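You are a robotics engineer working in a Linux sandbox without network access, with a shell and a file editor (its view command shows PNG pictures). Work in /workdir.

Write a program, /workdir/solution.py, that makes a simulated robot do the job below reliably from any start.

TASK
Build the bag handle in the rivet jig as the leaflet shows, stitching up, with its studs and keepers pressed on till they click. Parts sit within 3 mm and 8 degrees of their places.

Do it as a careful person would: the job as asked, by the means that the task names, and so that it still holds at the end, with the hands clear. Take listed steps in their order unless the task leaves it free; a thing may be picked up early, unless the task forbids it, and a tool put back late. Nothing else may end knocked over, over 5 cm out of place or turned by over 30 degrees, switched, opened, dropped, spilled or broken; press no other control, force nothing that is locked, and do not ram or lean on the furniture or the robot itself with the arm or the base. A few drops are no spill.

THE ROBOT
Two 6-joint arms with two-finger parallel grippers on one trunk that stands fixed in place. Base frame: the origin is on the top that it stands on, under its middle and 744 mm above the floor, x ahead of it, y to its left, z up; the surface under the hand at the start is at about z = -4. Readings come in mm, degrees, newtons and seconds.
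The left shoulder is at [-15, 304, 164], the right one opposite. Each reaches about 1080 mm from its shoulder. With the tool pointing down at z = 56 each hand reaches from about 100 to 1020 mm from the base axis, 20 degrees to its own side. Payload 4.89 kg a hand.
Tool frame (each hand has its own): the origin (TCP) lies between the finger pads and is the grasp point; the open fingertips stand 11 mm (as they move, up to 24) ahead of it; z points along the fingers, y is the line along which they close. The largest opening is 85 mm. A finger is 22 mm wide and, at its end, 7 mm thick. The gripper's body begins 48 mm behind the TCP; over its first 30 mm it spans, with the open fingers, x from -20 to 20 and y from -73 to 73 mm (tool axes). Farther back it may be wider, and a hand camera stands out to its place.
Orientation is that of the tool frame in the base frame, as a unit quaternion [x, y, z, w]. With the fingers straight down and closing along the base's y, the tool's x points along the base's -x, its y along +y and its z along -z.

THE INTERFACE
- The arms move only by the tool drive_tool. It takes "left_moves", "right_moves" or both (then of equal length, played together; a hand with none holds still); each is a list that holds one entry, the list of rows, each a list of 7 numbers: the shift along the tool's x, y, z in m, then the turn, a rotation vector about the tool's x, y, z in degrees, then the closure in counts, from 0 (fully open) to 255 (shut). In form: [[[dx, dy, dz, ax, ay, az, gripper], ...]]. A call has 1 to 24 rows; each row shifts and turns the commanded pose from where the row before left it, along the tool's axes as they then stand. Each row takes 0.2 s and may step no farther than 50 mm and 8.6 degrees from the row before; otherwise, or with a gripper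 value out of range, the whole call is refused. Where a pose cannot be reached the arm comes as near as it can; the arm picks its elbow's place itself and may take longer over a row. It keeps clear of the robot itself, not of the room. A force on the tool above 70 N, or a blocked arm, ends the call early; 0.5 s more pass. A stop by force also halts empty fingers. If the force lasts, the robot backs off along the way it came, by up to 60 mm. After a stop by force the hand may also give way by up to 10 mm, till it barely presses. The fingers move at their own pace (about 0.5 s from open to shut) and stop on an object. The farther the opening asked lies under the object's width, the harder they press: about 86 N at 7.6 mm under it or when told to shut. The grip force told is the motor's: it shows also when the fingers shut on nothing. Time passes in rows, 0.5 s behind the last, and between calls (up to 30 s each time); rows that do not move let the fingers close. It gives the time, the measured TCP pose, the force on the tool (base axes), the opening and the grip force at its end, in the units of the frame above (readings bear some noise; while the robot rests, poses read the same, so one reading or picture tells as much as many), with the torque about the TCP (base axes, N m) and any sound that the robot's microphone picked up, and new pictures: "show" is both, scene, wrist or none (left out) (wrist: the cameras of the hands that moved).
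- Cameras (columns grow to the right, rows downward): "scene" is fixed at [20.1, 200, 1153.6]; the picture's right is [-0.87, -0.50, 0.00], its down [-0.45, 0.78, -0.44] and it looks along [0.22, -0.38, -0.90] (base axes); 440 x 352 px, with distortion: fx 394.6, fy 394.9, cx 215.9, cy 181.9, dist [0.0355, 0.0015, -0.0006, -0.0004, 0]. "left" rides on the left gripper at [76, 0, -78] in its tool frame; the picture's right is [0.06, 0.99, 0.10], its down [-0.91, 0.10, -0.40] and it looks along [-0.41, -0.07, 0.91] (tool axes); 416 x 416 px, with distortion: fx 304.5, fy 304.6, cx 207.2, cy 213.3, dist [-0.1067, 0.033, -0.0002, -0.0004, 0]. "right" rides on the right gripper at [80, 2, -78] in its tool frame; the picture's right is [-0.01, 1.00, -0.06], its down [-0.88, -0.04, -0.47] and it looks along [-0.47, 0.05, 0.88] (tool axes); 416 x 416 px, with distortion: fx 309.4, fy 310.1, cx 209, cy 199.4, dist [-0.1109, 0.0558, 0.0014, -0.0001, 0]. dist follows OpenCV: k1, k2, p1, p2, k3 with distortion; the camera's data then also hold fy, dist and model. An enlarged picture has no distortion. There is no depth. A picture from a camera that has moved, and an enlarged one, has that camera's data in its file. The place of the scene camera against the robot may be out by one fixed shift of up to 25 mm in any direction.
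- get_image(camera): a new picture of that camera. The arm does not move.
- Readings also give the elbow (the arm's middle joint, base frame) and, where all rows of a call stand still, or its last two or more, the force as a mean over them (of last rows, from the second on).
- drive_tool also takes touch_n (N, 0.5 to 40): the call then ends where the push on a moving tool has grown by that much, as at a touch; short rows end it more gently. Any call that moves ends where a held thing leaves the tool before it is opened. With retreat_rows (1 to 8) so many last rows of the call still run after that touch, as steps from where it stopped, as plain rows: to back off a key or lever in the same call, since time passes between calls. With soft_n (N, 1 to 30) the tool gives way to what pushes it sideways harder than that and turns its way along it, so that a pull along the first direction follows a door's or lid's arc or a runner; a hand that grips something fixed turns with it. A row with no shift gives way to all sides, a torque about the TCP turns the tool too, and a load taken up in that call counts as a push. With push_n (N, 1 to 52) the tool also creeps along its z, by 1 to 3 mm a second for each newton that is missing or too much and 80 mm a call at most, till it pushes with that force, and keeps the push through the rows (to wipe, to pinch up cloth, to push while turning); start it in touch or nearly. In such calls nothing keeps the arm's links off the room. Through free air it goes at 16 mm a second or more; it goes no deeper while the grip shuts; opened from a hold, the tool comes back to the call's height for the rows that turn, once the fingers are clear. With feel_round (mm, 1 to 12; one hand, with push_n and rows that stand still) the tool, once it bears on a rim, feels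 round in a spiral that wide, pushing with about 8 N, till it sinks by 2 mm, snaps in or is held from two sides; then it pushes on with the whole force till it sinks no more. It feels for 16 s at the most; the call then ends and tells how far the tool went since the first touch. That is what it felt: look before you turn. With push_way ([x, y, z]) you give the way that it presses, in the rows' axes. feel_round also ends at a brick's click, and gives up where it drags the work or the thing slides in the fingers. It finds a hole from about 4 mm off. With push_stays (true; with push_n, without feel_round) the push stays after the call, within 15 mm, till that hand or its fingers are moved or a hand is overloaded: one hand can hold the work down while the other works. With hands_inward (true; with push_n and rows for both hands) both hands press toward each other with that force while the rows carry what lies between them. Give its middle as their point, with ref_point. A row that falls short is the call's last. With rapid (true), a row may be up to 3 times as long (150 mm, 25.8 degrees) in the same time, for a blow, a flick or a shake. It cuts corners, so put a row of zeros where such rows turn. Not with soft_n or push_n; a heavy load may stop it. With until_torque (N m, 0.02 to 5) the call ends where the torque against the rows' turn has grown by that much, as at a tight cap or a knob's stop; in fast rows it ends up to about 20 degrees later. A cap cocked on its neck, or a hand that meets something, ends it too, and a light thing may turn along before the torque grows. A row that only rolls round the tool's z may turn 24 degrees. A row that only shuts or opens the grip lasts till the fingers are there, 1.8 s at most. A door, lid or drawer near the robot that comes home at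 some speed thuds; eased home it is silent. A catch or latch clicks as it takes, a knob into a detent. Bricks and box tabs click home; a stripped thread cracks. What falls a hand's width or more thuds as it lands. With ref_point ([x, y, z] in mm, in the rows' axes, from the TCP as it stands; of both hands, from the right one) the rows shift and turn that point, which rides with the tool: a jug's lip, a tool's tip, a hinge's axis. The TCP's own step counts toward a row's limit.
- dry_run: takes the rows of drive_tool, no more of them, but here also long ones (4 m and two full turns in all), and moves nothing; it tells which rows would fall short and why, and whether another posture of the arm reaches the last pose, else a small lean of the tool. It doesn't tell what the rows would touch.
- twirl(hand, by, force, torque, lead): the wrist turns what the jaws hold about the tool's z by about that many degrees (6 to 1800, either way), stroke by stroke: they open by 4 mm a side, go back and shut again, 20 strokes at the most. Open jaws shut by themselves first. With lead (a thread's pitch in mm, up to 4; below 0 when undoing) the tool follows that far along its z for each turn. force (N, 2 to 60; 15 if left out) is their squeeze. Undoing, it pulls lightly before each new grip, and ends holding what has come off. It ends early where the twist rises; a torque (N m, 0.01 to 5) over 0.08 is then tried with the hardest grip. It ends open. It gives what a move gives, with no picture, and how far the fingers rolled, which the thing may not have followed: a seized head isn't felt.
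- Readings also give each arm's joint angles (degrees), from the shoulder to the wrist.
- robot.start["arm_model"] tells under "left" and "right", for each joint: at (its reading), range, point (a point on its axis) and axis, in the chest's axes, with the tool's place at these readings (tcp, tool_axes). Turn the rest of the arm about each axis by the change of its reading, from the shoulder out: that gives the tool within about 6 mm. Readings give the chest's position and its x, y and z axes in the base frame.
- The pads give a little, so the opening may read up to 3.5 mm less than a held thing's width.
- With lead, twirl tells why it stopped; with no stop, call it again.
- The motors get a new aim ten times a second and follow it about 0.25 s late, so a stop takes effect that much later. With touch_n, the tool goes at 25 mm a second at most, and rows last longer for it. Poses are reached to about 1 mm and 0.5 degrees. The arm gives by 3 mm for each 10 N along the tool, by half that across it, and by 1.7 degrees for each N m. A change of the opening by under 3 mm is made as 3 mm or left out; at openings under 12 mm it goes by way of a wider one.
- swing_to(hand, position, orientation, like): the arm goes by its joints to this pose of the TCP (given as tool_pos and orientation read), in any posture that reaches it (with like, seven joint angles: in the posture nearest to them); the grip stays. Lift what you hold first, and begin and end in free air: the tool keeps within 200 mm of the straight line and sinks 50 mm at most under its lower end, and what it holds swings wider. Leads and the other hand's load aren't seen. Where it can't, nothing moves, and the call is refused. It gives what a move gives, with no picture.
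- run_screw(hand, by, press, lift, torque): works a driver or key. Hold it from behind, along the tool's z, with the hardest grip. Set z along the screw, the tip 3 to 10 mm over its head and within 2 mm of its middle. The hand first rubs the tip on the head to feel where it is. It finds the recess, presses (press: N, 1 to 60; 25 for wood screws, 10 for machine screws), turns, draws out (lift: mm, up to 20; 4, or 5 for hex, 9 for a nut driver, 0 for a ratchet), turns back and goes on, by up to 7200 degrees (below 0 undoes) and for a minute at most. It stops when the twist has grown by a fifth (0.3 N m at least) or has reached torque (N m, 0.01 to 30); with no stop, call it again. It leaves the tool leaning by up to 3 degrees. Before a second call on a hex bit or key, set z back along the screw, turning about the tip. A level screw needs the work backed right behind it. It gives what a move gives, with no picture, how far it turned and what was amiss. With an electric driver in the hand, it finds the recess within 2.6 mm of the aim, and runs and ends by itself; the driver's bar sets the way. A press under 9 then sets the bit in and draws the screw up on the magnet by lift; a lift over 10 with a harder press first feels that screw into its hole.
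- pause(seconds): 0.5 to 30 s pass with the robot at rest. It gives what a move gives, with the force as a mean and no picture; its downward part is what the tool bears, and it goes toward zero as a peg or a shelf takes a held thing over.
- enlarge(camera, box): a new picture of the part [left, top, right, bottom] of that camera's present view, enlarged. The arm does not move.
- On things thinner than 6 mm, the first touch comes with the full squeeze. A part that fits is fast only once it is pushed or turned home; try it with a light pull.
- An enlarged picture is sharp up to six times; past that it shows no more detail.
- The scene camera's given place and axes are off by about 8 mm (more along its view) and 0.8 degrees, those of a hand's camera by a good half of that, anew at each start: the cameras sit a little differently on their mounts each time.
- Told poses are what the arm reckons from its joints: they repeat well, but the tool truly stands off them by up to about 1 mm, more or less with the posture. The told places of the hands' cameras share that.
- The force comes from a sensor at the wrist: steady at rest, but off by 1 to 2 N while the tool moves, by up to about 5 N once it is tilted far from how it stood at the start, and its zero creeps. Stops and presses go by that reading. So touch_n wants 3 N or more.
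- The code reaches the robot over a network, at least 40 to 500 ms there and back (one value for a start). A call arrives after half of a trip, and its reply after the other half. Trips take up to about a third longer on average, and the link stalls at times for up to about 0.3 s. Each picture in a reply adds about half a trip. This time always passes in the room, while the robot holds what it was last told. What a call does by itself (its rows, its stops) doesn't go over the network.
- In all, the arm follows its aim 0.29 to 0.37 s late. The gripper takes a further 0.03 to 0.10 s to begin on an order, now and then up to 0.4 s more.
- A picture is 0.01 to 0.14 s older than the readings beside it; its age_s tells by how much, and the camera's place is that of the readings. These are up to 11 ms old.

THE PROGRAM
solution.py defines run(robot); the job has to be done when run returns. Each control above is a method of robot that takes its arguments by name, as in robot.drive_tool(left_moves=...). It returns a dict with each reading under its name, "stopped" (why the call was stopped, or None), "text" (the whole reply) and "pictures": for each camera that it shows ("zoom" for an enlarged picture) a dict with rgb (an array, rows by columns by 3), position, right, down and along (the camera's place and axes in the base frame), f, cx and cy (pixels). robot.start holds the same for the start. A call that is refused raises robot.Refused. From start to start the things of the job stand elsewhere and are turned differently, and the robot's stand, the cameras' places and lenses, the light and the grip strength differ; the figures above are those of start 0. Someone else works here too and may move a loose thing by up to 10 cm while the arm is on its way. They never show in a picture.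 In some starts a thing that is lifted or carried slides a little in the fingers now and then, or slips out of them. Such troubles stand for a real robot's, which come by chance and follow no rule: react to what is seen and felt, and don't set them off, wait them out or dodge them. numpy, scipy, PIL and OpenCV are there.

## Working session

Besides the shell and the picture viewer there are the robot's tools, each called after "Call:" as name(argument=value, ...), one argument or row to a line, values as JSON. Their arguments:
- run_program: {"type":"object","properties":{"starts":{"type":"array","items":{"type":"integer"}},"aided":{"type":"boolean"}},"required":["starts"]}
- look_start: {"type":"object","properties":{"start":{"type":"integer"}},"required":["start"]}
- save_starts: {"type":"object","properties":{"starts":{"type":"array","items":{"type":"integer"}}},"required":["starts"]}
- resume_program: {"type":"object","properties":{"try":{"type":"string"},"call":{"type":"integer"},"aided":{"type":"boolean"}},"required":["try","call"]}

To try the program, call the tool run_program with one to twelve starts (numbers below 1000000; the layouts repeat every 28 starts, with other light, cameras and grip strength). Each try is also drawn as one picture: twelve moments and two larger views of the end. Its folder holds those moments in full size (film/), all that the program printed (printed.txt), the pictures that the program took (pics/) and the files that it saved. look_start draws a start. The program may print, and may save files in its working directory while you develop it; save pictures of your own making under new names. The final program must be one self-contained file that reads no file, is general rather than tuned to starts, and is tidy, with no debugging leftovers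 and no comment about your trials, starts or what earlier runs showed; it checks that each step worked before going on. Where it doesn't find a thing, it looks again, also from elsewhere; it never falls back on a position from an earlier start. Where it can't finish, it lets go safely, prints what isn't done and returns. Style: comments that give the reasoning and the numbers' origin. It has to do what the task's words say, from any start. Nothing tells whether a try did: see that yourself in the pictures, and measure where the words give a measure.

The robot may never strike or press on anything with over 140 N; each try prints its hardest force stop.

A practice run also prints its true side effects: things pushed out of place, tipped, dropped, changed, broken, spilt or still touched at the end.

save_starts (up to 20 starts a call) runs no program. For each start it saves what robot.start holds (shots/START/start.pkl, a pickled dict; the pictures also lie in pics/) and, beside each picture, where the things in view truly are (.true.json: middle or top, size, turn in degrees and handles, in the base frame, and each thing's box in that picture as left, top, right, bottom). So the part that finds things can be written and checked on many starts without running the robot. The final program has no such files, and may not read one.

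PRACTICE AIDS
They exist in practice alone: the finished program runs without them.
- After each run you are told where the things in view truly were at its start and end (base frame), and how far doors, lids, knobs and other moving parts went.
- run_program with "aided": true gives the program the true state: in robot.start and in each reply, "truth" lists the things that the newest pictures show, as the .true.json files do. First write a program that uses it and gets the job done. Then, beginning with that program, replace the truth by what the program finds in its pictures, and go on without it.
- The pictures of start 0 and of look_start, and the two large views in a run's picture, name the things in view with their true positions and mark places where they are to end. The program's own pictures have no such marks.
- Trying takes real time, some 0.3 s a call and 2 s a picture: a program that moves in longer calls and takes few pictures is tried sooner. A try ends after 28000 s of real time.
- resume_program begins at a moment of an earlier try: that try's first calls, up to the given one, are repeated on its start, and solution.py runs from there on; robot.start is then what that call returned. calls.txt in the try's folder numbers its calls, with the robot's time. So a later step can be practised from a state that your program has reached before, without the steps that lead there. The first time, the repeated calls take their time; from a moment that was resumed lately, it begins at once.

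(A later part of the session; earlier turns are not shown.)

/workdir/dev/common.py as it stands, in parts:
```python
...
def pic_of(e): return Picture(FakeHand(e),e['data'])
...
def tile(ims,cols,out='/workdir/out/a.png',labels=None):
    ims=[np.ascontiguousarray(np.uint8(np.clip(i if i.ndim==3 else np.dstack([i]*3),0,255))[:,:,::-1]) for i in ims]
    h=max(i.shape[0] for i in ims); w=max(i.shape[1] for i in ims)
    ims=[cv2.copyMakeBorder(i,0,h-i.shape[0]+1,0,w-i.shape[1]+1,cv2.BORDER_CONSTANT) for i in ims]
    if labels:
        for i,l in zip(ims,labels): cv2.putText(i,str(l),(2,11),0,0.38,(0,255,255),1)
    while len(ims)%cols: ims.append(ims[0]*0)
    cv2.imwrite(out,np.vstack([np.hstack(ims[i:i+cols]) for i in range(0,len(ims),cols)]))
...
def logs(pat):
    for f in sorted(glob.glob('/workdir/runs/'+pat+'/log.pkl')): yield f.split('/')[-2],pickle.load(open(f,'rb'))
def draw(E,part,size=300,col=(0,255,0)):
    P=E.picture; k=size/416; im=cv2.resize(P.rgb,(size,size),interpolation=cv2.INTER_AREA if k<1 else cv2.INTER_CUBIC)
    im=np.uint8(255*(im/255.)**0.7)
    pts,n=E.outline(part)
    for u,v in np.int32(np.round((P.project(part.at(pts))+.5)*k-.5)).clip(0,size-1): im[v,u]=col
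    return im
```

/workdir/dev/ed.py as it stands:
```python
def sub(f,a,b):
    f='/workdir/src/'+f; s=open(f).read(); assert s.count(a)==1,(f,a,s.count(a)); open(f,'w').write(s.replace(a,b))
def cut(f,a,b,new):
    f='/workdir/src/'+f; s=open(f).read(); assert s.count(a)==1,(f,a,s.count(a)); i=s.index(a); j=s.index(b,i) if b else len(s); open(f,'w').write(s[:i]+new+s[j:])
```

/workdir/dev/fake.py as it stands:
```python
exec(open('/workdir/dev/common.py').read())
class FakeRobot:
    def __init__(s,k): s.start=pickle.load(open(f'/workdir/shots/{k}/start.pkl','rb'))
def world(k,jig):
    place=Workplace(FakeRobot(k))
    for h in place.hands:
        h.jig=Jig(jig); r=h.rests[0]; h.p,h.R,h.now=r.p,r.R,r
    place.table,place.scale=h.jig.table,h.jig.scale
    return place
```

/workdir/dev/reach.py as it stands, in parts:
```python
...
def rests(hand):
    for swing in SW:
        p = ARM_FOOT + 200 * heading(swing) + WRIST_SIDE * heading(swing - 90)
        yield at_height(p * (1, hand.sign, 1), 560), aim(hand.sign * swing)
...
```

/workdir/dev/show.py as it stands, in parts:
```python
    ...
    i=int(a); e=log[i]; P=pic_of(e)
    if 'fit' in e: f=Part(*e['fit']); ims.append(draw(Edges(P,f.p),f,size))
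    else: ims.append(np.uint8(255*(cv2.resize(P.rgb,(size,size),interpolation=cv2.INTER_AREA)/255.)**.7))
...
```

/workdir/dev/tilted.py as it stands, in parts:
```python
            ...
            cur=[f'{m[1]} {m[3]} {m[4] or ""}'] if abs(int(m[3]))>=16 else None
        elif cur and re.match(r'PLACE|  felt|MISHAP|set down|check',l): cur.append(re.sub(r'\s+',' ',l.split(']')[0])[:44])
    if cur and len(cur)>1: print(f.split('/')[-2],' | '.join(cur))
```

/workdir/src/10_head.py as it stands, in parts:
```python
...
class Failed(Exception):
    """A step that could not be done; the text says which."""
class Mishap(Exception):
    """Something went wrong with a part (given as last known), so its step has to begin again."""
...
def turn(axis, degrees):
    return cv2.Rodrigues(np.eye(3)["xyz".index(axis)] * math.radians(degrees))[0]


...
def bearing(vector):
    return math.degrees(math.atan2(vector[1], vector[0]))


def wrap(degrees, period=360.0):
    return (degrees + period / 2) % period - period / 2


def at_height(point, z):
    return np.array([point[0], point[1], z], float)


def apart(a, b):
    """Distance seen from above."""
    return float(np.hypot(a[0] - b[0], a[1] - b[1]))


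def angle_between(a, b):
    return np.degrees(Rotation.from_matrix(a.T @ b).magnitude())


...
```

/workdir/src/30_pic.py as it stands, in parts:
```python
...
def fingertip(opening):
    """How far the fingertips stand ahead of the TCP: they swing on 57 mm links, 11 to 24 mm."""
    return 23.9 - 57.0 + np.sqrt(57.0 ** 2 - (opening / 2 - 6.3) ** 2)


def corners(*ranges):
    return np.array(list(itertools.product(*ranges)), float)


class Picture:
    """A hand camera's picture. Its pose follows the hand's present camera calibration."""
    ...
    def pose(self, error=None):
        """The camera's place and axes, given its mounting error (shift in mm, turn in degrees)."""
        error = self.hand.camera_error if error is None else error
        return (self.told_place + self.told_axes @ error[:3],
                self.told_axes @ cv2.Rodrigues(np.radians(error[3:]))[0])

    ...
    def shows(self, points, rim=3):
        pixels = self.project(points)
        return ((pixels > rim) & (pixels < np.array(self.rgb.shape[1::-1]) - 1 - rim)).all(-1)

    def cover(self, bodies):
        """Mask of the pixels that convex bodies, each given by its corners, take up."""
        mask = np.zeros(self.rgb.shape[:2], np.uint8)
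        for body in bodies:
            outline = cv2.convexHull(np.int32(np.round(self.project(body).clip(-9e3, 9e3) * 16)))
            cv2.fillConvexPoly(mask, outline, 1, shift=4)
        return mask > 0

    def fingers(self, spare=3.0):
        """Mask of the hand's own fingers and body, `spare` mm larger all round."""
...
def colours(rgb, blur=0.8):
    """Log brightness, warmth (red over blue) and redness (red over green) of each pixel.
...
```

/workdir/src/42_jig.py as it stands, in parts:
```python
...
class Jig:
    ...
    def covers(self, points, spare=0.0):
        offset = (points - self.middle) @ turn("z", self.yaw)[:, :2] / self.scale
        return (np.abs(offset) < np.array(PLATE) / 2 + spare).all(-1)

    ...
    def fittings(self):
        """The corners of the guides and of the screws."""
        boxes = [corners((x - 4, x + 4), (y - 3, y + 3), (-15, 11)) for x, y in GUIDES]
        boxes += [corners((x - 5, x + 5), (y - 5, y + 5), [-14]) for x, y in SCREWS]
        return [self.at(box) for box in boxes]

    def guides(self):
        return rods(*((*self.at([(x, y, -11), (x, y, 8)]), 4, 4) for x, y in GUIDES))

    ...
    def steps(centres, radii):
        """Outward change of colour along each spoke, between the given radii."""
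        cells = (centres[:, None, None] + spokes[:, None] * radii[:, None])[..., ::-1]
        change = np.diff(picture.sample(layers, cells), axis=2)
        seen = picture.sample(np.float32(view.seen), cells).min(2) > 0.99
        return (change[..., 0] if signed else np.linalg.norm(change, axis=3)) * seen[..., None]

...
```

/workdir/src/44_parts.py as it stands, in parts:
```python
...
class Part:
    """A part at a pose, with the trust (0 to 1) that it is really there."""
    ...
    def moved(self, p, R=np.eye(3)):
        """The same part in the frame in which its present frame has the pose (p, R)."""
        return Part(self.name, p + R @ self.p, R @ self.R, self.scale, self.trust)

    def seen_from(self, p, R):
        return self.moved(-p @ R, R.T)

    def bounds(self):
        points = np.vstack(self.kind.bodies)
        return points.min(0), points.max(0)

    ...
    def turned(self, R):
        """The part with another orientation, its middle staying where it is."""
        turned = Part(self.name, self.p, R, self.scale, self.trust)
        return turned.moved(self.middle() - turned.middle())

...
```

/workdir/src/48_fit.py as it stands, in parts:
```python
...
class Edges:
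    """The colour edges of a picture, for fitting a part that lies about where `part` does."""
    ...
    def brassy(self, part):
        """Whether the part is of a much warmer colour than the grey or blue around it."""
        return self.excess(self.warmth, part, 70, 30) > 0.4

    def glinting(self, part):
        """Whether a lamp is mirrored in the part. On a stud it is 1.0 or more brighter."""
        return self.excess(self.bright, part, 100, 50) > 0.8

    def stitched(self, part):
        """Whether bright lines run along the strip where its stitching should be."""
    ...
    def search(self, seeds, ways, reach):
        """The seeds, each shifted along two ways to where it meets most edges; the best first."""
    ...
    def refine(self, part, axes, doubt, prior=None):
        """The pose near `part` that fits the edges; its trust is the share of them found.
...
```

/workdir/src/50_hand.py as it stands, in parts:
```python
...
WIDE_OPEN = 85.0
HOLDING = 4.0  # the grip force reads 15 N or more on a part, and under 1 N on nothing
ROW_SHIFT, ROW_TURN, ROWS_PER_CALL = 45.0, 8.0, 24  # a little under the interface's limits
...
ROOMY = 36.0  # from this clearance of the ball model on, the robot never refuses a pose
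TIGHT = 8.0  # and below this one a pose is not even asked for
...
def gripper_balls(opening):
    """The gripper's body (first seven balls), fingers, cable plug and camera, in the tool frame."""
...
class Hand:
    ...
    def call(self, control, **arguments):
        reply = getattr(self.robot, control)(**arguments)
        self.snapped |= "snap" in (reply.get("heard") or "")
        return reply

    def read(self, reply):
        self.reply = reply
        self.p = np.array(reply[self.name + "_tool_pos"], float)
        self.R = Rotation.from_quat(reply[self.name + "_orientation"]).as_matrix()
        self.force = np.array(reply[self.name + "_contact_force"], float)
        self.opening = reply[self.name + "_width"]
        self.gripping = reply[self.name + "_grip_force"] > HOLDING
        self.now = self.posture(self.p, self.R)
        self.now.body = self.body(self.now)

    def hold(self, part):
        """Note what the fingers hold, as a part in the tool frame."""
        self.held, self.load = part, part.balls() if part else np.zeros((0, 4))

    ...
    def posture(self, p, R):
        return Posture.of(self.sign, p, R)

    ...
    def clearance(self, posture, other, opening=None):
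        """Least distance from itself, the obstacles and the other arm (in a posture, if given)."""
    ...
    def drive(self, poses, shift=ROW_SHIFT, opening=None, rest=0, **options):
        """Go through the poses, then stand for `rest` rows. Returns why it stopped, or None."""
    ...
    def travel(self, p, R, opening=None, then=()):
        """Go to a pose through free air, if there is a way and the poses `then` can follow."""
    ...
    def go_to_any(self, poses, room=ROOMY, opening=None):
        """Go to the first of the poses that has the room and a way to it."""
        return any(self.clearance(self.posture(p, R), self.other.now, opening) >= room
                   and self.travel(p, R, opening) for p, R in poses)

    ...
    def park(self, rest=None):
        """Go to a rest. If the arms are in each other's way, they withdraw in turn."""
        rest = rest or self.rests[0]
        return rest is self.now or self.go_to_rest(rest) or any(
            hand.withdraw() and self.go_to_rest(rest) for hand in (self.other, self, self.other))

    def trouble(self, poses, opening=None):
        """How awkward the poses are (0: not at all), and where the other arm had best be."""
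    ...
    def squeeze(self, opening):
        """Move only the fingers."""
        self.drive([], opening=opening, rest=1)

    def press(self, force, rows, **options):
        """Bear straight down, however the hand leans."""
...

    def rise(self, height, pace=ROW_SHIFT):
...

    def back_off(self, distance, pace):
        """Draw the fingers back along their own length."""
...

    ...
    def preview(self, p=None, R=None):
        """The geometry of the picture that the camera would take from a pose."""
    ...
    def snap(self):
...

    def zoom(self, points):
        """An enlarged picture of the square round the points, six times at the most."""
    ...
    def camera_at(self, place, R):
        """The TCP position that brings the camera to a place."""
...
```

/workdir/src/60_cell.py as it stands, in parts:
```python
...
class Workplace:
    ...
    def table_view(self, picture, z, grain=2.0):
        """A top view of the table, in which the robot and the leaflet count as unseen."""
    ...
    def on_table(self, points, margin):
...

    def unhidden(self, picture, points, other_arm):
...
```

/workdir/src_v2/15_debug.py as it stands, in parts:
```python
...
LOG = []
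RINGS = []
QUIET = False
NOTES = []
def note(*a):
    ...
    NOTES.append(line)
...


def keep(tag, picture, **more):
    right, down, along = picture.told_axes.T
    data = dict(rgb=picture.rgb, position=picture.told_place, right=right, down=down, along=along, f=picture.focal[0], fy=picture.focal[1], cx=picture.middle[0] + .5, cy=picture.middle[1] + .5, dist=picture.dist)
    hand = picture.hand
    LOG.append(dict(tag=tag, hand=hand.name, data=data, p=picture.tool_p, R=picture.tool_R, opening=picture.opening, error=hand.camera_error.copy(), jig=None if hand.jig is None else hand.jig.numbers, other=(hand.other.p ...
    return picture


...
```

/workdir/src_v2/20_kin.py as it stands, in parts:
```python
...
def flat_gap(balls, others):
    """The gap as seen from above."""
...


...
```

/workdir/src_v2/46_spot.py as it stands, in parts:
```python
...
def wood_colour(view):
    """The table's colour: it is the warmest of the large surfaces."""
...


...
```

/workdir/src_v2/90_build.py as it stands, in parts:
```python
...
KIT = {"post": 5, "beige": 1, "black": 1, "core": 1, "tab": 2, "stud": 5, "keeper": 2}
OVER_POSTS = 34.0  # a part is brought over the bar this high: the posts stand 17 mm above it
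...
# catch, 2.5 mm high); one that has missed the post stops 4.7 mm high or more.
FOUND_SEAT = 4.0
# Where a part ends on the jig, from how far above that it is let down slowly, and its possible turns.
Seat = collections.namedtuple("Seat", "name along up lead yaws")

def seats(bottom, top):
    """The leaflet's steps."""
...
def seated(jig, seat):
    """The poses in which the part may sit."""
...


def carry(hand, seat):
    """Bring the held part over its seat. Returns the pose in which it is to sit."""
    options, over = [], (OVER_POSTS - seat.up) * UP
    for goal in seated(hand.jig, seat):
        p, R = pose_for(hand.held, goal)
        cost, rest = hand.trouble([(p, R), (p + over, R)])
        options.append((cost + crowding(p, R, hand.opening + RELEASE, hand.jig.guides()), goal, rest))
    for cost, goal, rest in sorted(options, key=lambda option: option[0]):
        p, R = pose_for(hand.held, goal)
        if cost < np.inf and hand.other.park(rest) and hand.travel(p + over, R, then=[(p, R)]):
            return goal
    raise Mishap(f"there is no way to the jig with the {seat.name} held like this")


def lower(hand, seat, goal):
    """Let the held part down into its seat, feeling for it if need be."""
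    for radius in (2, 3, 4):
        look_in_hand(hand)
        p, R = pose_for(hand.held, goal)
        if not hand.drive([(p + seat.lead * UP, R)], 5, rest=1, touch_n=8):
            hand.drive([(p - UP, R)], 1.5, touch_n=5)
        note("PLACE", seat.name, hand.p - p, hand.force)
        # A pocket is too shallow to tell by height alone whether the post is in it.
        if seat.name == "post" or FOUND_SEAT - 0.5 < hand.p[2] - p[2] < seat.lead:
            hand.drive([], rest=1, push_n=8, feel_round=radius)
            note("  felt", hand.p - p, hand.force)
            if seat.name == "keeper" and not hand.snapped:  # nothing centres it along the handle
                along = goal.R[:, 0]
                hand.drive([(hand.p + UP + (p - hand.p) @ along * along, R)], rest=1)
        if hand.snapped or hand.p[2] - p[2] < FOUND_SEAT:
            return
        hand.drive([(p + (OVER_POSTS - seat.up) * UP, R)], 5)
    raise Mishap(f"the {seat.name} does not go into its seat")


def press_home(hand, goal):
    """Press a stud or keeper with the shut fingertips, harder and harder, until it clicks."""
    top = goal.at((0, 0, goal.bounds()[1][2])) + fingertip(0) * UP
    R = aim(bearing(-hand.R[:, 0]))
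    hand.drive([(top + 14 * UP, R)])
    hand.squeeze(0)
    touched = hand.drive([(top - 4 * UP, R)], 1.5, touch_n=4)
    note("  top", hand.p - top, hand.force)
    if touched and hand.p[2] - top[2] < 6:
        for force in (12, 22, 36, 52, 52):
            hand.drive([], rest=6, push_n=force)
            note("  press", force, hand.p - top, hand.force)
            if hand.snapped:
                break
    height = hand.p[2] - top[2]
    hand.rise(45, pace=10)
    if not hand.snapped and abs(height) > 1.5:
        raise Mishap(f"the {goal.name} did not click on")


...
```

```bash
cd /workdir && python3 - <<'EOF'
exec(open('/workdir/dev/ed.py').read())
sub('50_hand.py','''"_grip_force"] > HOLDING
''','''"_grip_force"] > HOLDING and self.opening > 2
''')
sub('50_hand.py','the grip force reads 15 N or more on a part, and under 1 N on nothing','the grip force reads 15 N or more on a part or when shut, else under 1 N')
EOF
cat > src/70_find.py <<'EOF'
# ---------------------------------------------------------------------------------------------
# Keeping track of the loose parts
# ---------------------------------------------------------------------------------------------
REST_HEIGHT = 17.0  # of the rests on which the leather lies, to about 2 mm
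POST_HEIGHT = 17.0  # above the bar


def overlap(one, other):
    return flat_gap(one.balls(), other.balls()) < -3


def on_robot(point):
    """Whether a place is on the feet of the arms or the mast, whose bolts pass for small parts."""
    return (apart(point, (0, 0)) < 65 or point[0] < 10
            or np.abs(np.abs(point[:2]) - ARM_FOOT[:2]).max() < 92)


class Stock:
    """Where loose parts have been sighted, and how often each bit of the table has been seen."""

    def __init__(self, place):
        self.place, self.jig = place, place.left.jig
        self.sightings, self.refuted = [], []
        self.built = {}  # the parts that are in place, by their seats
        self.in_the_way = [self.jig.balls()]
        self.upset = False  # once something has gone wrong, parts may also lie on the jig
        self.strays = set()  # the sightings made since then: these parts may lie on any face
        self.missing = None  # the part that last went astray, as it was last known
        cells = corners(*(np.arange(low, high, 30) for low, high in TABLE.T), [place.table])
        self.cells = cells[place.on_table(cells, 20)]
        self.dice = np.random.default_rng(0)
        self.focus_on(self.jig.middle, 650)

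    # -- what is known to be there

    def slabs(self):
        """The corners of the jig's plate and bar and of the leather on it, from the bottom up."""
        return self.jig.slabs() + [part.box() for part in self.built.values() if part.kind.holes]

    def ground(self, points):
        """The height of the table, the jig or the handle under each point."""
        heights = np.full(len(points), self.jig.table)
        for slab in self.slabs():
            start, sides = slab[0, :2], slab[[2, 4], :2] - slab[0, :2]
            within = (np.asarray(points)[:, :2] - start) @ np.linalg.inv(sides)
            heights[((within > 0) & (within < 1)).all(1)] = slab[:, 2].max()
        return heights

    def levels(self, part):
        """The heights at which a part that was sighted here might rest."""
        around = part.middle() + corners(*[range(-24, 25, 8)] * 2, [0])
        levels = {part.foot(), *self.ground(np.vstack([around, part.balls()[:, :3]]))}
        levels.add(self.jig.table + PLATE_TOP)  # the boards of the rests are about as thick
        if part.kind.holes:
            levels.add(self.jig.table + REST_HEIGHT)
            if self.jig.covers(part.balls()[:, :3]).any():
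                levels.add(self.jig.middle[2] + POST_HEIGHT)
        levels = sorted(levels)
        return [level for level, lower in zip(levels, [-np.inf] + levels) if level > lower + 1.5]

    def possible(self, part):
        """Whether a loose part can lie like this: not in the air, and not inside something else."""
        ground = self.ground(np.vstack([part.middle(), part.box(2), part.balls()[:, :3]]))
        solid = [other.middle() for other in self.built.values()
                 if other.name == part.name or other.name == "stud" and not part.kind.holes]
        solid += list(self.jig.guides()[:, :3]) * (not part.kind.holes)
        return (part.middle()[2] + 4 > ground[0]  # a keeper's legs reach down beside the handle
                and part.foot() < ground.max() + (POST_HEIGHT + 5 if part.kind.holes else 9)
                and all(np.linalg.norm(middle - part.middle()) > 7 for middle in solid))

    def neighbours(self, of=None):
        """Balls round the things that the fingers must miss when they go for a part."""
        loose = [part for name in KINDS for trust, part in self.likely(name)
                 if trust > 0.5 and not (of and overlap(of, part))]
        return np.vstack(self.in_the_way + [part.balls() for part in (*loose, *self.built.values())])

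    # -- sightings

    def paint_out_jig(self, view):
        """Give the jig and the handle the table's colour, so that only what lies on them shows."""
        def under(*bodies):
            return view.lay(np.float32(view.picture.cover(bodies))) > 0.5

        built = self.built.values()
        covered = under(*self.jig.fittings(), *(part.box() for part in built if not part.kind.holes),
                        *(part.at(RING) for part in built if part.name == "tab"))
        foreign = np.zeros_like(covered)
        for slab in reversed(self.slabs()):
            top = under(slab[1::2]) & view.seen & ~ndimage.binary_dilation(covered)
            if self.upset and top.any():
                # Shade only darkens a face; a thing on it is brighter or of another tint.
                change = view.colours - np.median(view.colours[top], 0)
                foreign |= top & ((change[..., 0] > 0.4) | (np.abs(change[..., 1:]).max(2) > 0.22))
            covered |= under(slab)
        foreign = ndimage.binary_dilation(ndimage.binary_opening(foreign, np.ones((3, 3))))
        view.colours[ndimage.binary_dilation(covered, iterations=2) & ~foreign] = wood_colour(view)

    def scan(self, picture):
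        """Note the parts that a picture shows."""
        place = self.place
        for spot, foot, grain in ((spot_leather, REST_HEIGHT, 3.0), (spot_metal, 0, 1.5)):
            view = place.table_view(picture, place.table + max(foot + 3, 7), grain)
            if view.seen.sum() > 400:
                self.paint_out_jig(view)
                for name, middle, yaw, trust in spot(view, place.scale):
                    level = max(place.table + foot, *self.ground([middle]))
                    self.add(Part(name, at_height(middle, level), turn("z", yaw), place.scale, trust))

    def add(self, part):
        """Note a sighting, with a trust that allows for where such a part is to be expected."""
        def twin(other):
            return other.name == part.name and overlap(other, part)

        if self.missing and self.missing.name == part.name:  # a fallen part is harder to spot
            part.trust **= 1 - 0.5 * math.exp(-(apart(part.p, self.missing.p) / 150) ** 2)
        if part.trust < 0.15:
            return
        part.trust *= 0.5 ** (sum(map(twin, self.refuted)) + 1.5 * on_robot(part.p))
        twins = list(filter(twin, self.sightings))
        if part.trust >= max([other.trust for other in twins] + [0.1]):
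            self.sightings = [other for other in self.sightings if other not in twins] + [part]
            if self.upset and self.strays.issuperset(twins):
                self.strays.add(part)

    def expect(self, part):
        """Note where a part should have come to rest. It is the next of its kind to be taken."""
        settled = part.turned(turn("z", part.yaw) @ turn("y", part.lie))
        ground = self.ground([settled.middle()])[0] + REST_HEIGHT * bool(part.kind.holes)
        settled = settled.moved(min(ground - settled.foot(), 0) * UP)
        settled.trust = 1.0
        self.sightings.append(settled)
        self.strays.add(settled)

    def forget(self, part):
        """Strike out what was sighted at a part's place, but not the parts that lie on or under it."""
        self.sightings = [other for other in self.sightings if not overlap(other, part)
                          or other.name != part.name and other.trust > 0.7
                          and other.kind.holes + part.kind.holes]

    def likely(self, name):
        """Sightings of one kind as (trust, part), the likeliest first."""
        leather = [part for part in self.sightings if part.kind.holes and part.trust > 0.6]
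        rated = []
        for part in self.sightings:
            if part.name == name:
                # Rails, rings and holes pass for small parts, and a piece of the core for a tab.
                doubtful = any(other.kind.holes > part.kind.holes
                               and flat_gap(other.balls(), part.balls()) < 8 for other in leather)
                rated.append((part.trust * (0.5 if doubtful else 1), part))
        return sorted(rated, key=lambda pair: -pair[0])

    # -- searching

    def focus_on(self, point, spread):
        """Begin a new search, which starts within `spread` of the point and widens as it goes on."""
        self.focus, self.spread, self.least_trust = point, spread, 0.6
        self.looks = np.zeros(len(self.cells))

    def look(self):
        """Scan the picture that shows most of what has been seen least round the focus."""
        place, views = self.place, []
        x, y, _ = (self.cells - self.focus).T
        worth = 0.15 ** self.looks * np.exp(-(x / min(self.spread, 330)) ** 2 - (y / self.spread) ** 2)
        wanted = worth > worth.max() / 30
        cells, worth = self.cells[wanted], worth[wanted]
        farthest = min(200 + self.spread, 440)
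        self.spread, self.least_trust = min(1.4 * self.spread, 650), 0.88 * self.least_trust
        for cell in self.dice.choice(cells, 90, p=worth / worth.sum()):
            for hand in place.hands:
                R = aim(self.dice.uniform(-180, 180), self.dice.triangular(-24, -24, 5))
                sight = self.dice.uniform(0.8, 1) * farthest * R @ hand.camera_axes[:, 2]
                p, rest = hand.camera_at(cell - sight, R), hand.other.rests[0]
                if hand.clearance(hand.posture(p, R), rest) > ROOMY + 10 and p[0] > 50:
                    shown = place.unhidden(hand.preview(p, R), cells, rest)
                    busy = np.linalg.norm(hand.other.p - rest.p) < 20
                    views.append((worth[shown].sum() * (1.3 if busy else 1), hand, rest, p, R))
        for _, hand, rest, p, R in sorted(views, key=lambda view: -view[0])[:8]:
            if hand.other.park(rest) and hand.travel(p, R, WIDE_OPEN):
                picture = keep("survey", hand.snap(), built=[(b.name, b.p, b.R, b.scale) for b in self.built.values()])
                self.scan(picture)
                # A part at the edge of the view may be missed, so that counts as less of a look.
                self.looks += np.mean([place.unhidden(picture, self.cells + shift, hand.other.now)
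                                       for shift in corners((-16, 16), (-16, 16), [10])], 0) ** 3
                note("view", len(LOG) - 1, hand.name, p, (self.looks < 1).sum(), "t", hand.reply["t"])
                break
        self.looks[wanted] += 0.15  # or places that no camera can see would be tried for ever

    def look_round(self, part):
        """Look for a part that has gone astray."""
        self.upset, self.missing = True, part
        self.focus_on(part.middle(), 80 + np.ptp(part.box(), axis=0).max() / 2)
        self.look()
        self.look()

    def survey(self, wanted):
        """Look round until the wanted numbers of parts have been sighted well."""
        for _ in range(9):
            if all(sum(trust > 0.7 for trust, _ in self.likely(name)) >= count
                   for name, count in wanted.items()):
                break
            self.look()
        self.least_trust = 0.45

    def best(self, name):
        """Take the likeliest sighting of a kind off the list; for a poor one, look on first."""
        for _ in range(22):
            trust, part = (self.likely(name) + [(0, None)])[0]
            if trust > self.least_trust:
                self.sightings.remove(part)
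                return part
            self.look()
        raise Failed(f"no {KINDS[name].title} was found")


EOF
cat > src/80_take.py <<'EOF'
# ---------------------------------------------------------------------------------------------
# Picking up and setting down
# ---------------------------------------------------------------------------------------------
Grasp = collections.namedtuple("Grasp", "hand grip yaw tilt roll")
APPROACH = 55.0  # the hand waits this far back from a grasp while it looks at the part
FINGER_ROOM = 11.0  # the fingers come down this much wider than the part
RELEASE = 8.0  # and open by this much to let go
SEEN, CLEARLY_SEEN = 0.55, 0.78  # a true fit finds 0.65 to 1 of its edges
STEEP = 16  # a stud or post that was taken with more lean than this is gripped anew


def grasp_pose(part, grasp):
    """The tool pose for a grasp, and the opening with which the fingers get there."""
    grip, level = grasp.grip, turn("z", part.yaw) if part.lie else part.R
    R, width = aim(grasp.yaw, grasp.tilt, grasp.roll), grip.width * part.scale
    lying = part.seen_from(part.p, level)
    point = lying.at(grip.point)
    room = point[2] - lying.foot() - grip.z * part.scale
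    # Tilted pads (22 mm wide) have to hold it nearer their low corner to reach 3 mm past the point.
    sin, cos = abs(R[2, 0]) + 1e-6, -R[2, 2]
    aside = np.clip(grip.shown + np.sign(grasp.tilt) * max(11 - (room - 3 * cos) / sin, 0), -7.5, 7.5)
    past = (room - 11 * sin - aside * R[2, 0]) / cos
    p = part.p + level @ (point - aside * R[:, 0] + (past - fingertip(width)) * R[:, 2])
    R = level @ R
    opening = 2 * np.abs((part.at(np.vstack(part.kind.bodies)) - p) @ R[:, 1]).max() + FINGER_ROOM
    lowest = min(lowest_tip(p, R, width), lowest_tip(p, R, opening))
    return p + max(grasp.hand.jig.table + 0.3 - lowest, 0) * UP, R, opening


def lowest_tip(p, R, opening):
    half = opening / 2 + 7
    return (corners((-11, 11), (-half, half), [fingertip(opening)]) @ R.T + p)[:, 2].min()


def pose_for(held, goal):
    """The tool pose that brings a held part to the goal."""
    R = goal.R @ held.R.T
    return goal.p - R @ held.p, R


def crowding(p, R, opening, neighbours):
    """0 if fingers and hand stay 5 mm off the neighbours; more, the nearer they come."""
    half = opening / 2 + 4
    pads = corners((-8, -3, 3, 8), (-half, half), fingertip(opening) - np.arange(4, 30, 6), [4])
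    balls = np.vstack([pads, np.delete(gripper_balls(round(opening)), (7, 10), 0)])
    balls[:, :3] = balls[:, :3] @ R.T + p
    room = gap(balls, neighbours)
    return 6 * max(5 - room, 0) + 30 * max(-room, 0)


def grasps(hands, part, neighbours, failed):
    """Yields ways to take the part, the easiest first, each with where the other arm should be."""
    per_degree = 3 if part.kind.holes > 1 else 1  # a strip could pivot in a corner grip
    # Leaning sideways sets the pads askew: that is for a part which lies right beside an arm.
    rolls = [0] if part.kind.round and not part.lie else [0, 8, -8, 14, -14]
    leans = sorted((per_degree * abs(tilt) + 4 * abs(roll), tilt, roll)
                   for tilt in range(-40, 41, 8) for roll in rolls)
    found = []
    for effort, tilt, roll in leans:
        while found and found[0][0] < effort:
            yield found.pop(0)[1:]
        for hand, grip in itertools.product(hands, part.kind.lies[part.lie]):
            for yaw in () if grip.tilt and effort else grip.yaws:
                grasp = Grasp(hand, grip, yaw, grip.tilt + tilt, roll)
                p, R, opening = grasp_pose(part, grasp)
                cost, rest = hand.trouble([(p, R), (p - APPROACH * R[:, 2], R)], opening)
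                if cost < np.inf:
                    cost += effort + grip.bother + crowding(p, R, opening, neighbours)
                    cost += 50 * sum(apart(p, old_p) < 25 and angle_between(R, old_R) < 15
                                     for old_p, old_R in failed)
                    found.append((cost, grasp, rest))
        found.sort(key=lambda option: option[0])
    yield from (option[1:] for option in found)


def fit_as_expected(view, part):
    """The fit of a part that lies the way it was sighted, some millimetres from that place."""
    strip = part.kind.holes > 1
    turns = range(-3, 4) if strip else [0] if part.kind.round and not part.lie else range(-15, 16, 3)
    level = turn("z", part.yaw)
    seed = view.search([part.turned(turn("z", angle) @ part.R) for angle in turns],
                       level.T[:2], (45, 6) if strip else (9, 9))[0]
    return view.refine(seed, level, (9, 9, 3 if part.kind.holes else 0.3, 0.05, 0.05,
                                     9 if len(turns) > 1 else 0.05))


def fit_as_stray(view, part, levels):
    """The best fits of a part that may have been moved or have fallen, and lie on any face."""
    kind = part.kind
    if kind.holes > 1:
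        ways = itertools.product(range(-4, 5, 2), range(-12, 13, 4))
    elif kind.holes:
        ways = itertools.product(np.r_[-24:25:8, 156:205:8], (-20, -10, 0, 10, 20))
    else:
        ways = [(yaw, lie) for lie in kind.lies for yaw in (
            range(0, 360, 15) if lie % 180 else [0] if kind.round else range(-90, 90, 12))]
    poses = [part.turned(turn("z", part.yaw + yaw) @ turn("y", lie)) for yaw, lie in ways]
    seeds = view.search([pose.moved((level - pose.foot()) * UP) for pose in poses for level in levels],
                        turn("z", part.yaw).T[:2], (45 if kind.holes > 1 else 20, 20))
    doubt = (9, 9, 3, 3, 4, 9) if kind.holes else (9, 9, 0.6, 1, 8 if part.name == "stud" else 2, 9)
    return [view.refine(seed, turn("z", seed.yaw), doubt) for seed in seeds[:16]]


def inspect(hand, part, stock, stray):
    """The part as a close-up of its sighting shows it."""
    def judged(fit):
        # The steel jig has pockets and guides of much the same outlines as the brass parts.
        steel = fit.name in ("post", "keeper") and hand.jig.covers(fit.p) and not view.brassy(fit)
        if steel or not stock.possible(fit):
            fit.trust = 0.0
        elif fit.name == "stud":  # its sides mirror the table, so part of its outline may not show
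            fit.trust += 0.12 if view.glinting(fit) else -0.08
        return fit

    view = Edges(keep("hover", hand.zoom(part.box(22 if stray else 14)), part=(part.name, part.p, part.R, part.scale), stray=stray, built=[(b.name, b.p, b.R, b.scale) for b in stock.built.values()]), part)
    found = judged(fit_as_expected(view, part))
    first = found.trust
    if stray or found.trust < CLEARLY_SEEN:
        # Among so many poses one is bound to fit a little better by chance.
        found = max(found, *map(judged, fit_as_stray(view, part, stock.levels(part))),
                    key=lambda fit: fit.trust + 0.06 * (fit is found) + 0.15 * (not (stray or fit.lie)))
    LOG[-1]["fit"] = (found.name, found.p, found.R, found.scale, found.trust)
    note("inspect", len(LOG) - 1, part.name, found.p, found.p - part.p, "yaw", wrap(found.yaw - part.yaw), "slant", found.slant, "trust", first, found.trust, "stray" * stray)
    return found


def look_in_hand(hand):
    """Update the held part's pose from a picture: it may have slid or pivoted in the pads."""
    part = hand.held.moved(hand.p, hand.R)
    view = Edges(keep("held", hand.zoom(part.box(8)), part=(part.name, part.p, part.R, part.scale)), part)
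    askew = 0.3 + 40 * abs(hand.held.R[1, 2])  # the pads may have pulled it square
    found = view.refine(part, hand.R, (1, 1, 0.5, askew, 1.5 if part.kind.holes else 0.4, 0.5))
    first = found.trust
    if found.trust < CLEARLY_SEEN:
        pivot = hand.p + (fingertip(hand.opening) - 3) * hand.R[:, 2]
        swung = [part.seen_from(pivot, hand.R).moved(pivot, hand.R @ turn("y", angle))
                 for angle in range(-15, 16, 3)]
        slid = [view.refine(seed, hand.R, (3, 1, 1.5, askew, 5, 0.5), prior=part)
                for seed in view.search(swung, hand.R.T[::2], (7, 3))[:5]]
        found = max(found, *slid, key=lambda fit: fit.trust + 0.08 * (fit is found))
    LOG[-1]["fit"] = (found.name, found.p, found.R, found.scale, found.trust)
    found = found.seen_from(hand.p, hand.R)
    note("held", len(LOG) - 1, found.p, found.p - hand.held.p, Rotation.from_matrix(found.R @ hand.held.R.T).as_rotvec(degrees=True), "trust", first, found.trust, "w", hand.opening)
    if found.trust > SEEN:
        hand.hold(found)


def let_go(hand):
    hand.hold(None)
    hand.squeeze(hand.opening + RELEASE)
    hand.back_off(24, pace=7)


class Picker:
    """Takes loose parts from the table, and puts them back."""

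    def __init__(self, place, stock):
        self.place, self.stock = place, stock
        self.hand = place.left  # the hand that last went for a part
        self.vacated = []  # parts as they lay before they were taken: these places are free
        self.failed = []  # tool poses at which a grasp came to nothing

    def hover(self, part, goals):
        """Bring a hand over the part, for a grasp that also suits one of the goals, or return None."""
        for grasp, rest in itertools.islice(
                grasps(self.place.hands, part, self.stock.neighbours(part), self.failed), 80):
            hand, (p, R, opening) = grasp.hand, grasp_pose(part, grasp)
            suits = self.regrips(part, grasp) or any(
                hand.trouble([pose_for(part.seen_from(p, R), goal)])[0] < 40 for goal in goals)
            # At 34 mm the camera sees past the fingers.
            if suits and hand.other.park(rest) \
                    and hand.travel(p - APPROACH * R[:, 2], R, max(opening, 34), then=[(p, R)]):
                note("hover", part.name, round(part.trust, 2), part.p, hand.name, grasp.grip.point[0], grasp.grip.width, grasp.grip.shown, tuple(map(int, grasp[2:])), "t", hand.reply["t"])
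                self.hand = hand
                return grasp
        note("no grasp", part.name, part.p)
        return None

    def regrips(self, part, grasp):
        """Whether a part taken like this is first set down where there is room to take it better."""
        askew = abs(grasp.tilt) > STEEP or grasp.roll
        return not grasp.grip.final or askew and not part.kind.holes and any(
            apart(free.p, part.p) > 60 and not free.kind.holes for free in self.vacated)

    def examine(self, sighting, goals):
        """The sighted part, seen from close by, and a grasp for it; None for what there is not."""
        part, stray = sighting, sighting in self.stock.strays
        for _ in range(4):  # a part that lies otherwise than sighted needs another grasp
            grasp = self.hover(part, goals)
            if grasp is None:
                return part, None
            expected, part = part, inspect(grasp.hand, part, self.stock, stray)
            if part.trust < SEEN:
                break
            if np.linalg.norm(part.p - expected.p) < 15 and angle_between(part.R, expected.R) < 20:
                return part, grasp
            stray |= bool(part.lie)
        return None, None

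    def find(self, name, goals):
        """A part of this kind and a grasp, with that hand right over it."""
        out_of_reach = []
        for _ in range(25):
            sighting = self.stock.best(name)
            part, grasp = self.examine(sighting, goals)
            if grasp:
                self.stock.sightings += out_of_reach  # they may yet suit another seat
                return part, grasp
            if part:
                out_of_reach.append(sighting)
                continue
            self.stock.refuted.append(sighting)
            if sighting.trust > 0.6 and sighting not in self.stock.strays:
                self.stock.look_round(sighting)  # someone may have moved it
        raise Failed(f"no {KINDS[name].title} was found within reach")

    def grip(self, part, grasp):
        """Close on the part and lift it."""
        hand, width = grasp.hand, grasp.grip.width * part.scale
        p, R, opening = grasp_pose(part, grasp)
        self.failed.append((p, R))
        touched = (hand.drive([(p - 18 * R[:, 2], R)], 5, opening, rest=1, touch_n=8)
                   or hand.drive([(p, R)], 5, touch_n=6))
        if touched: note("  bumped", hand.p - p, hand.force)
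        if np.linalg.norm(hand.p - p) > 3:  # a touch near the end is the ground under the part
            if touched:
                half = hand.opening / 2 + 4
                tips = corners([0], (-half, half), [fingertip(hand.opening) + 4]) @ R.T + hand.p
                self.stock.in_the_way.append(np.c_[tips, (6, 6)])
            raise Mishap(part, "could not be got between the fingers")
        # A light grip, of about 25 N: a harder one would squeeze a thin post out of the fingertips.
        hand.squeeze(width - min(3, 0.35 * width))
        held = part.seen_from(hand.p, hand.R)
        note("  grip", hand.p - p, "w", hand.opening - width, hand.reply[hand.name + "_grip_force"], hand.force, held.p)
        if not hand.gripping or abs(hand.opening - width) > (2 if grasp.grip.final else 4):
            raise Mishap(part, "was not gripped as planned")
        self.failed.pop()
        hand.hold(held.moved((0, -held.at(grasp.grip.point)[1], 0)))  # closing centres it
        hand.rise(8, pace=4)
        hand.drive([(p + 40 * UP - 27 * R[:, 2], R)], shift=20)

    def take(self, name, goals):
        """Pick up a part of this kind, the right way up. Returns the hand that holds it."""
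        for turn_ in range(10):
            part, grasp = self.find(name, goals)
            self.stock.forget(part)
            self.grip(part, grasp)
            if not (part.lie or grasp.hand.jig.covers(part.box(), 10).any()):
                self.vacated.append(part)
            if grasp.grip.final and turn_ or not self.regrips(part, grasp):
                return grasp.hand
            # Righted to within 10 degrees, a part drops onto its foot, and from less of a height.
            righted = min(grasp.tilt + part.slant - 10, RIGHTING[1])
            self.set_down(aim(0, righted) if grasp.grip.tilt else grasp.hand.R)
        raise Failed(f"the {KINDS[name].title} could not be stood upright")

    def set_down(self, lean):
        """Put the held part where a part lay before, the hand turned from `lean` about the vertical."""
        hand, held = self.hand, self.hand.held
        neighbours, options = self.stock.neighbours(), []
        for free in self.vacated:
            if free.kind.holes != held.kind.holes or flat_gap(free.balls(), neighbours) < 5:
                continue
            for yaw in free.yaw + np.array(ALONG if held.kind.holes else ANY_YAW):
                R = turn("z", yaw) @ lean
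                load = held.moved(np.zeros(3), R)
                p = at_height(free.middle() - load.middle(),
                              free.foot() - min(load.foot(), lowest_tip(0, R, hand.opening)))
                cost, rest = hand.trouble([(p, R), (p + APPROACH * UP, R)])
                # Near the jig both hands reach it from all sides, if nothing lies close by.
                cost += crowding(p, R, 45, neighbours) + apart(free.p, hand.jig.middle) / 20
                cost += max(80 - flat_gap(free.balls(), np.vstack([neighbours, MAST[:2]])), 0) / 3
                options.append((cost, rest, p, R))
        for cost, rest, p, R in sorted(options, key=lambda option: option[0])[:30]:
            if cost < np.inf and hand.other.park(rest) \
                    and hand.travel(p + APPROACH * UP, R, then=[(p, R)]):
                break
        hand.drive([(at_height(hand.p, hand.jig.table + 10), hand.R)], 3, touch_n=4)
        part = held.moved(hand.p, hand.R)
        note("set down", part.name, part.p, part.slant, len(options), hand.reply["t"])
        let_go(hand)
        self.stock.expect(part)
        self.stock.focus_on(part.p, 80)


EOF
python3 - <<'EOF'
exec(open('/workdir/dev/ed.py').read())
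sub('90_build.py','''FOUND_SEAT = 4.0
''','''FOUND_SEAT = 4.0
PRESSES = (12, 22, 36, 52, 52)  # N: a push fit takes up to 49
''')
sub('90_build.py','''Mishap(f"there is no way to the jig with the {seat.name} held like this")''','''Mishap(hand.held, "cannot be brought to the jig in this grip")''')
cut('90_build.py','def lower(',None,'''def lower(hand, seat, goal):
    """Let the held part down into its seat, feeling for it if need be."""
    for radius in (2, 3, 4):
        look_in_hand(hand)
        p, R = pose_for(hand.held, goal)
        if not hand.drive([(p + seat.lead * UP, R)], 5, rest=1, touch_n=8):
            hand.drive([(p - UP, R)], 1.5, touch_n=5)
        note("PLACE", seat.name, hand.p - p, hand.force)
        # A pocket is too shallow to tell by height alone whether the post is in it.
        if seat.name == "post" or FOUND_SEAT - 0.5 < hand.p[2] - p[2] < seat.lead:
            hand.press(8, rows=1, feel_round=radius)
            note("  felt", hand.p - p, hand.force)
            if seat.name == "keeper" and not hand.snapped:  # nothing centres it along the handle
                along = goal.R[:, 0]
                hand.drive([(hand.p + UP + (p - hand.p) @ along * along, R)], rest=1)
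        if hand.p[2] - p[2] < FOUND_SEAT and (hand.snapped or apart(hand.p, p) < radius + 2.5):
            return
        hand.rise(seat.lead, pace=5)
        hand.drive([(p + (OVER_POSTS - seat.up) * UP, R)], 5)
    raise Mishap(goal, "does not go into its seat")


def press_till_click(hand):
    """Press no harder than it takes."""
    for force in PRESSES:
        hand.press(force, rows=6)
        note("  press", force, hand.p, hand.force)
        if hand.snapped:
            break


def press_with_fingertips(hand, goal):
    """Press home a stud or keeper that rests on its catch."""
    top = goal.at((0, 0, goal.bounds()[1][2])) + fingertip(0) * UP
    R = aim(bearing(-hand.R[:, 0]))
    hand.drive([(top + 14 * UP, R)])
    hand.squeeze(0)
    touched = hand.drive([(top - 4 * UP, R)], 1.5, touch_n=4)
    note("  top", hand.p - top, hand.force)
    if touched and hand.p[2] - top[2] < 6:
        press_till_click(hand)
    hand.rise(25, pace=10)


def sits(hand, seat):
    """Whether a picture, from one side or another, shows the part in its seat."""
    goal, facing = seated(hand.jig, seat)[0], bearing(-hand.R[:, 0])
    for yaws in ((0, 30, -30), (180, 150, 210), (90, -90, 60, -60)):
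        if not hand.go_to_any(((goal.p + HOVER * UP, aim(facing + yaw)) for yaw in yaws), TIGHT, 45):
            hand.drive([(at_height(hand.p, goal.p[2] + HOVER), hand.R)], opening=45, rest=1)
        view = Edges(keep("check", hand.zoom(goal.box(8)), part=(goal.name, goal.p, goal.R, goal.scale)), goal)
        lean = 5 if seat.name == "post" else 0.3
        found = view.refine(view.search([goal], goal.R.T[:2], (3, 3))[0], goal.R,
                            (3, 3, 0.7, lean, lean, 2))
        LOG[-1]["fit"] = (found.name, found.p, found.R, found.scale, found.trust)
        note("check", len(LOG) - 1, seat.name, (found.p - goal.p) @ goal.R, "turn", angle_between(found.R, goal.R), found.slant, "trust", found.trust)
        # A post with one side up on its pocket's rim leans by 9 degrees. Of leather on the jig,
        # the edges on the shady side may not show.
        shown = (found.trust > SEEN and found.slant < 5.5 and view.brassy(found)
                 if seat.name == "post" else found.trust > 0.4)
        if shown and apart(found.p, goal.p) < 2.2:
            if seat.name == "black" and not view.stitched(found):
                raise Failed("the stitched strip lies with its stitching down")
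            return True
    return False


class Builder:
    """Works through the leaflet's steps, beginning a step again when something goes wrong."""

    def __init__(self, place, order):
        self.stock = Stock(place)
        self.picker = Picker(place, self.stock)
        self.steps = seats(*order)

    def to_do(self):
        return [seat for seat in self.steps if seat not in self.stock.built]

    def check_posts(self):
        """Something that fell or was fetched from the jig may have knocked a post over."""
        hand = self.picker.hand.other
        hand.other.park()
        fallen = [self.stock.built.pop(seat) for seat in list(self.stock.built) if not sits(hand, seat)]
        for post in fallen:
            self.stock.expect(post)
        if fallen:
            raise Mishap(fallen[0], "no longer stands in its pocket")

    def fit(self, seat):
        hand = self.picker.take(seat.name, seated(self.stock.jig, seat))
        look_in_hand(hand)
        if self.stock.upset and seat == self.steps[len(POCKETS)]:
            self.check_posts()
        goal = carry(hand, seat)
        hand.snapped = False
        try:
            lower(hand, seat, goal)
            if seat.name == "keeper":  # in the hardest grip it stays square till it latches
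                hand.squeeze(hand.opening - 9)
                press_till_click(hand)
        except Mishap:
            if not hand.snapped or hand.held:  # else it left the fingers by snapping on
                raise
        let_go(hand)
        if seat.name == "stud" or seat.name == "keeper" and not hand.snapped:
            press_with_fingertips(hand, goal)
        if seat.name in ("stud", "keeper"):
            hand.rise(20)
            if not hand.snapped:
                raise Mishap(goal, "did not click on")
        elif not sits(hand, seat):
            raise Mishap(goal, "is not seen in its seat")
        self.stock.built[seat] = goal

    def recover(self, part):
        """Get the hand free after a mishap, and see where the part has got to."""
        hand = self.picker.hand
        if hand.held:
            try:
                return self.picker.set_down(hand.held.R.T)
            except Mishap as mishap:
                part = mishap.part
        if hand.opening < WIDE_OPEN - RELEASE:
            let_go(hand)
        self.stock.look_round(part)
        self.stock.expect(part)

    def build(self):
        self.stock.survey(KIT)
        mishaps = collections.Counter()
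        while self.to_do():
            seat = self.to_do()[0]
            try:
                self.fit(seat)
            except Mishap as mishap:
                note("MISHAP", mishap, self.picker.hand.p, self.picker.hand.reply["t"])
                print(f"Trying again: {mishap}.")
                mishaps[seat] += 1
                self.recover(mishap.part)
                if mishaps[seat] > 8:
                    raise Failed(mishap) from None


''')
sub('15_debug.py','t=hand.reply["t"], **more))','t=hand.reply["t"], truth=TRUTH[-1], **more))')
sub('15_debug.py','RINGS = []','RINGS = []\nTRUTH = [None]')
sub('50_hand.py','''        self.snapped |= "snap"''','''        TRUTH[0] = reply.get("truth")
        self.snapped |= "snap"''')
EOF
sed -i 's/Edges(P,f.p)/Edges(P,f)/' dev/show.py; cat dev/in1.py; dev/mk.sh dev/main_y.py
```

```text
exec(open('/workdir/dev/common.py').read())
QUIET=True
class H(FakeHand):
    def __init__(s,e,dz):
        super().__init__(e); s.e=e; s.jig=Jig(e['jig']+np.array([0,0,dz,0,0])); s.other=s; s.reply={'t':0}
    def zoom(s,pts): return Picture(s,s.e['data'])
res=collections.defaultdict(list); ims=[];lab=[]
for s,log in logs(sys.argv[1]):
    for i,e in enumerate(log):
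        if e['tag']=='hover':
            dz=.8*(s<'020'); h=H(e,dz); part=Part(*e['part']).moved(dz*UP*0)
            if h.jig.covers(part.p) and s<'020':
                if part.name=='post': res['brassy'].append(Edges(h.zoom(0),part.p).brassy(Part(*e['fit'])))
                continue
            t=time.time(); a=inspect(h,part,False); b=inspect(h,part,True); t=time.time()-t
            res[part.name].append((a.trust,b.trust,t))
            if a.trust<.7 or np.linalg.norm(a.p-b.p)>.5:
                print(s,i,part.name,round(a.trust,2),round(b.trust,2),b.p-a.p,round(b.slant)); ims.append(draw(Edges(h.zoom(0),b.p),b,260)); lab.append(f'{s[9:]}:{i}')
for k,v in res.items(): print(k,len(v),np.min(v,0),np.mean(v,0))
tile(ims,6,labels=lab)
```

```bash
cd /workdir && python3 - <<'EOF'
exec(open('/workdir/dev/ed.py').read())
sub('70_find.py','''                          or other.name != part.name and other.trust > 0.7
                          and other.kind.holes + part.kind.holes]''','''                          or bool(other.kind.holes) != bool(part.kind.holes) and other.trust > 0.7]''')
EOF
cat > dev/in2.py <<'EOF'
exec(open('/workdir/dev/fake.py').read())
QUIET=True
class H(FakeHand):
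    def __init__(s,e):
        super().__init__(e); s.e=e; s.jig=Jig(e['jig']); s.other=s; s.reply={'t':0}
    def zoom(s,pts): return Picture(s,s.e['data'])
_P=world(0,[0,0,0,0,1])
def redo(log,i,stray=None):
    e=log[i]; h=H(e); _P.left.jig=h.jig; stock=Stock(_P)
    built=[x['built'] for x in log[:i+1] if 'built' in x][-1]
    stock.built={j:Part(*b) for j,b in enumerate(built)}
    part=Part(*e['part']); f=inspect(h,part,stock,e.get('stray',False) if stray is None else stray); LOG.clear()
    return f,Edges(h.zoom(0),part)
EOF
cat > /tmp/a.py <<'EOF'
exec(open('/workdir/dev/in2.py').read())
(s,log),=logs('021_start6'); ims=[];lab=[]
for i in (87,198,199,200,202,203,204,205,206,207,208,209,210,211,212,214,217,222,223,224,266,267,145,170):
    t=time.time(); f,E=redo(log,i,True); ims.append(draw(E,f,200)); lab.append(f'{i} {f.trust:.2f} s{f.slant:.0f} z{f.foot():.0f} {time.time()-t:.0f}s')
tile(ims,8,labels=lab)
for s,log in logs('021_*'):
    for i,e in enumerate(log):
        if e['tag']=='check' and e['part'][0]=='black':
            goal=Part(*e['part']); view=Edges(pic_of(e),goal)
            found=view.refine(view.search([goal], goal.R.T[:2], (3, 3))[0], goal.R,(3, 3, 0.7, .3, .3, 2))
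            print(s[9:],round(e['fit'][4],2),round(found.trust,2),(found.p-goal.p)@goal.R,view.stitched(found),end=' | ')
EOF
python3 /tmp/a.py
```

```text
10 0.65 0.82 [-1.07  0.12  0.77] True | 13 0.63 0.88 [-0.79 -0.07 -0.06] True | 16 0.69 0.89 [-0.07 -0.73 -0.06] True | 2 0.76 0.9 [-0.78 -0.23 -0.25] True | 27 0.56 0.82 [-1.4  -0.12  0.97] True | 3 0.54 0.83 [ 1.13 -0.12  1.03] True | 3 0.48 0.8 [-1.23 -0.19  1.25] True | 3 0.55 0.71 [-0.88  0.43  0.83] True | 3 0.46 0.86 [0.81 0.06 1.43] True | 3 0.66 0.89 [-0.22 -0.02  1.71] True | 5 0.8 0.86 [ 0.39 -0.32 -0.34] True | 6 0.82 0.9 [-1.    0.15 -0.25] True | 
```

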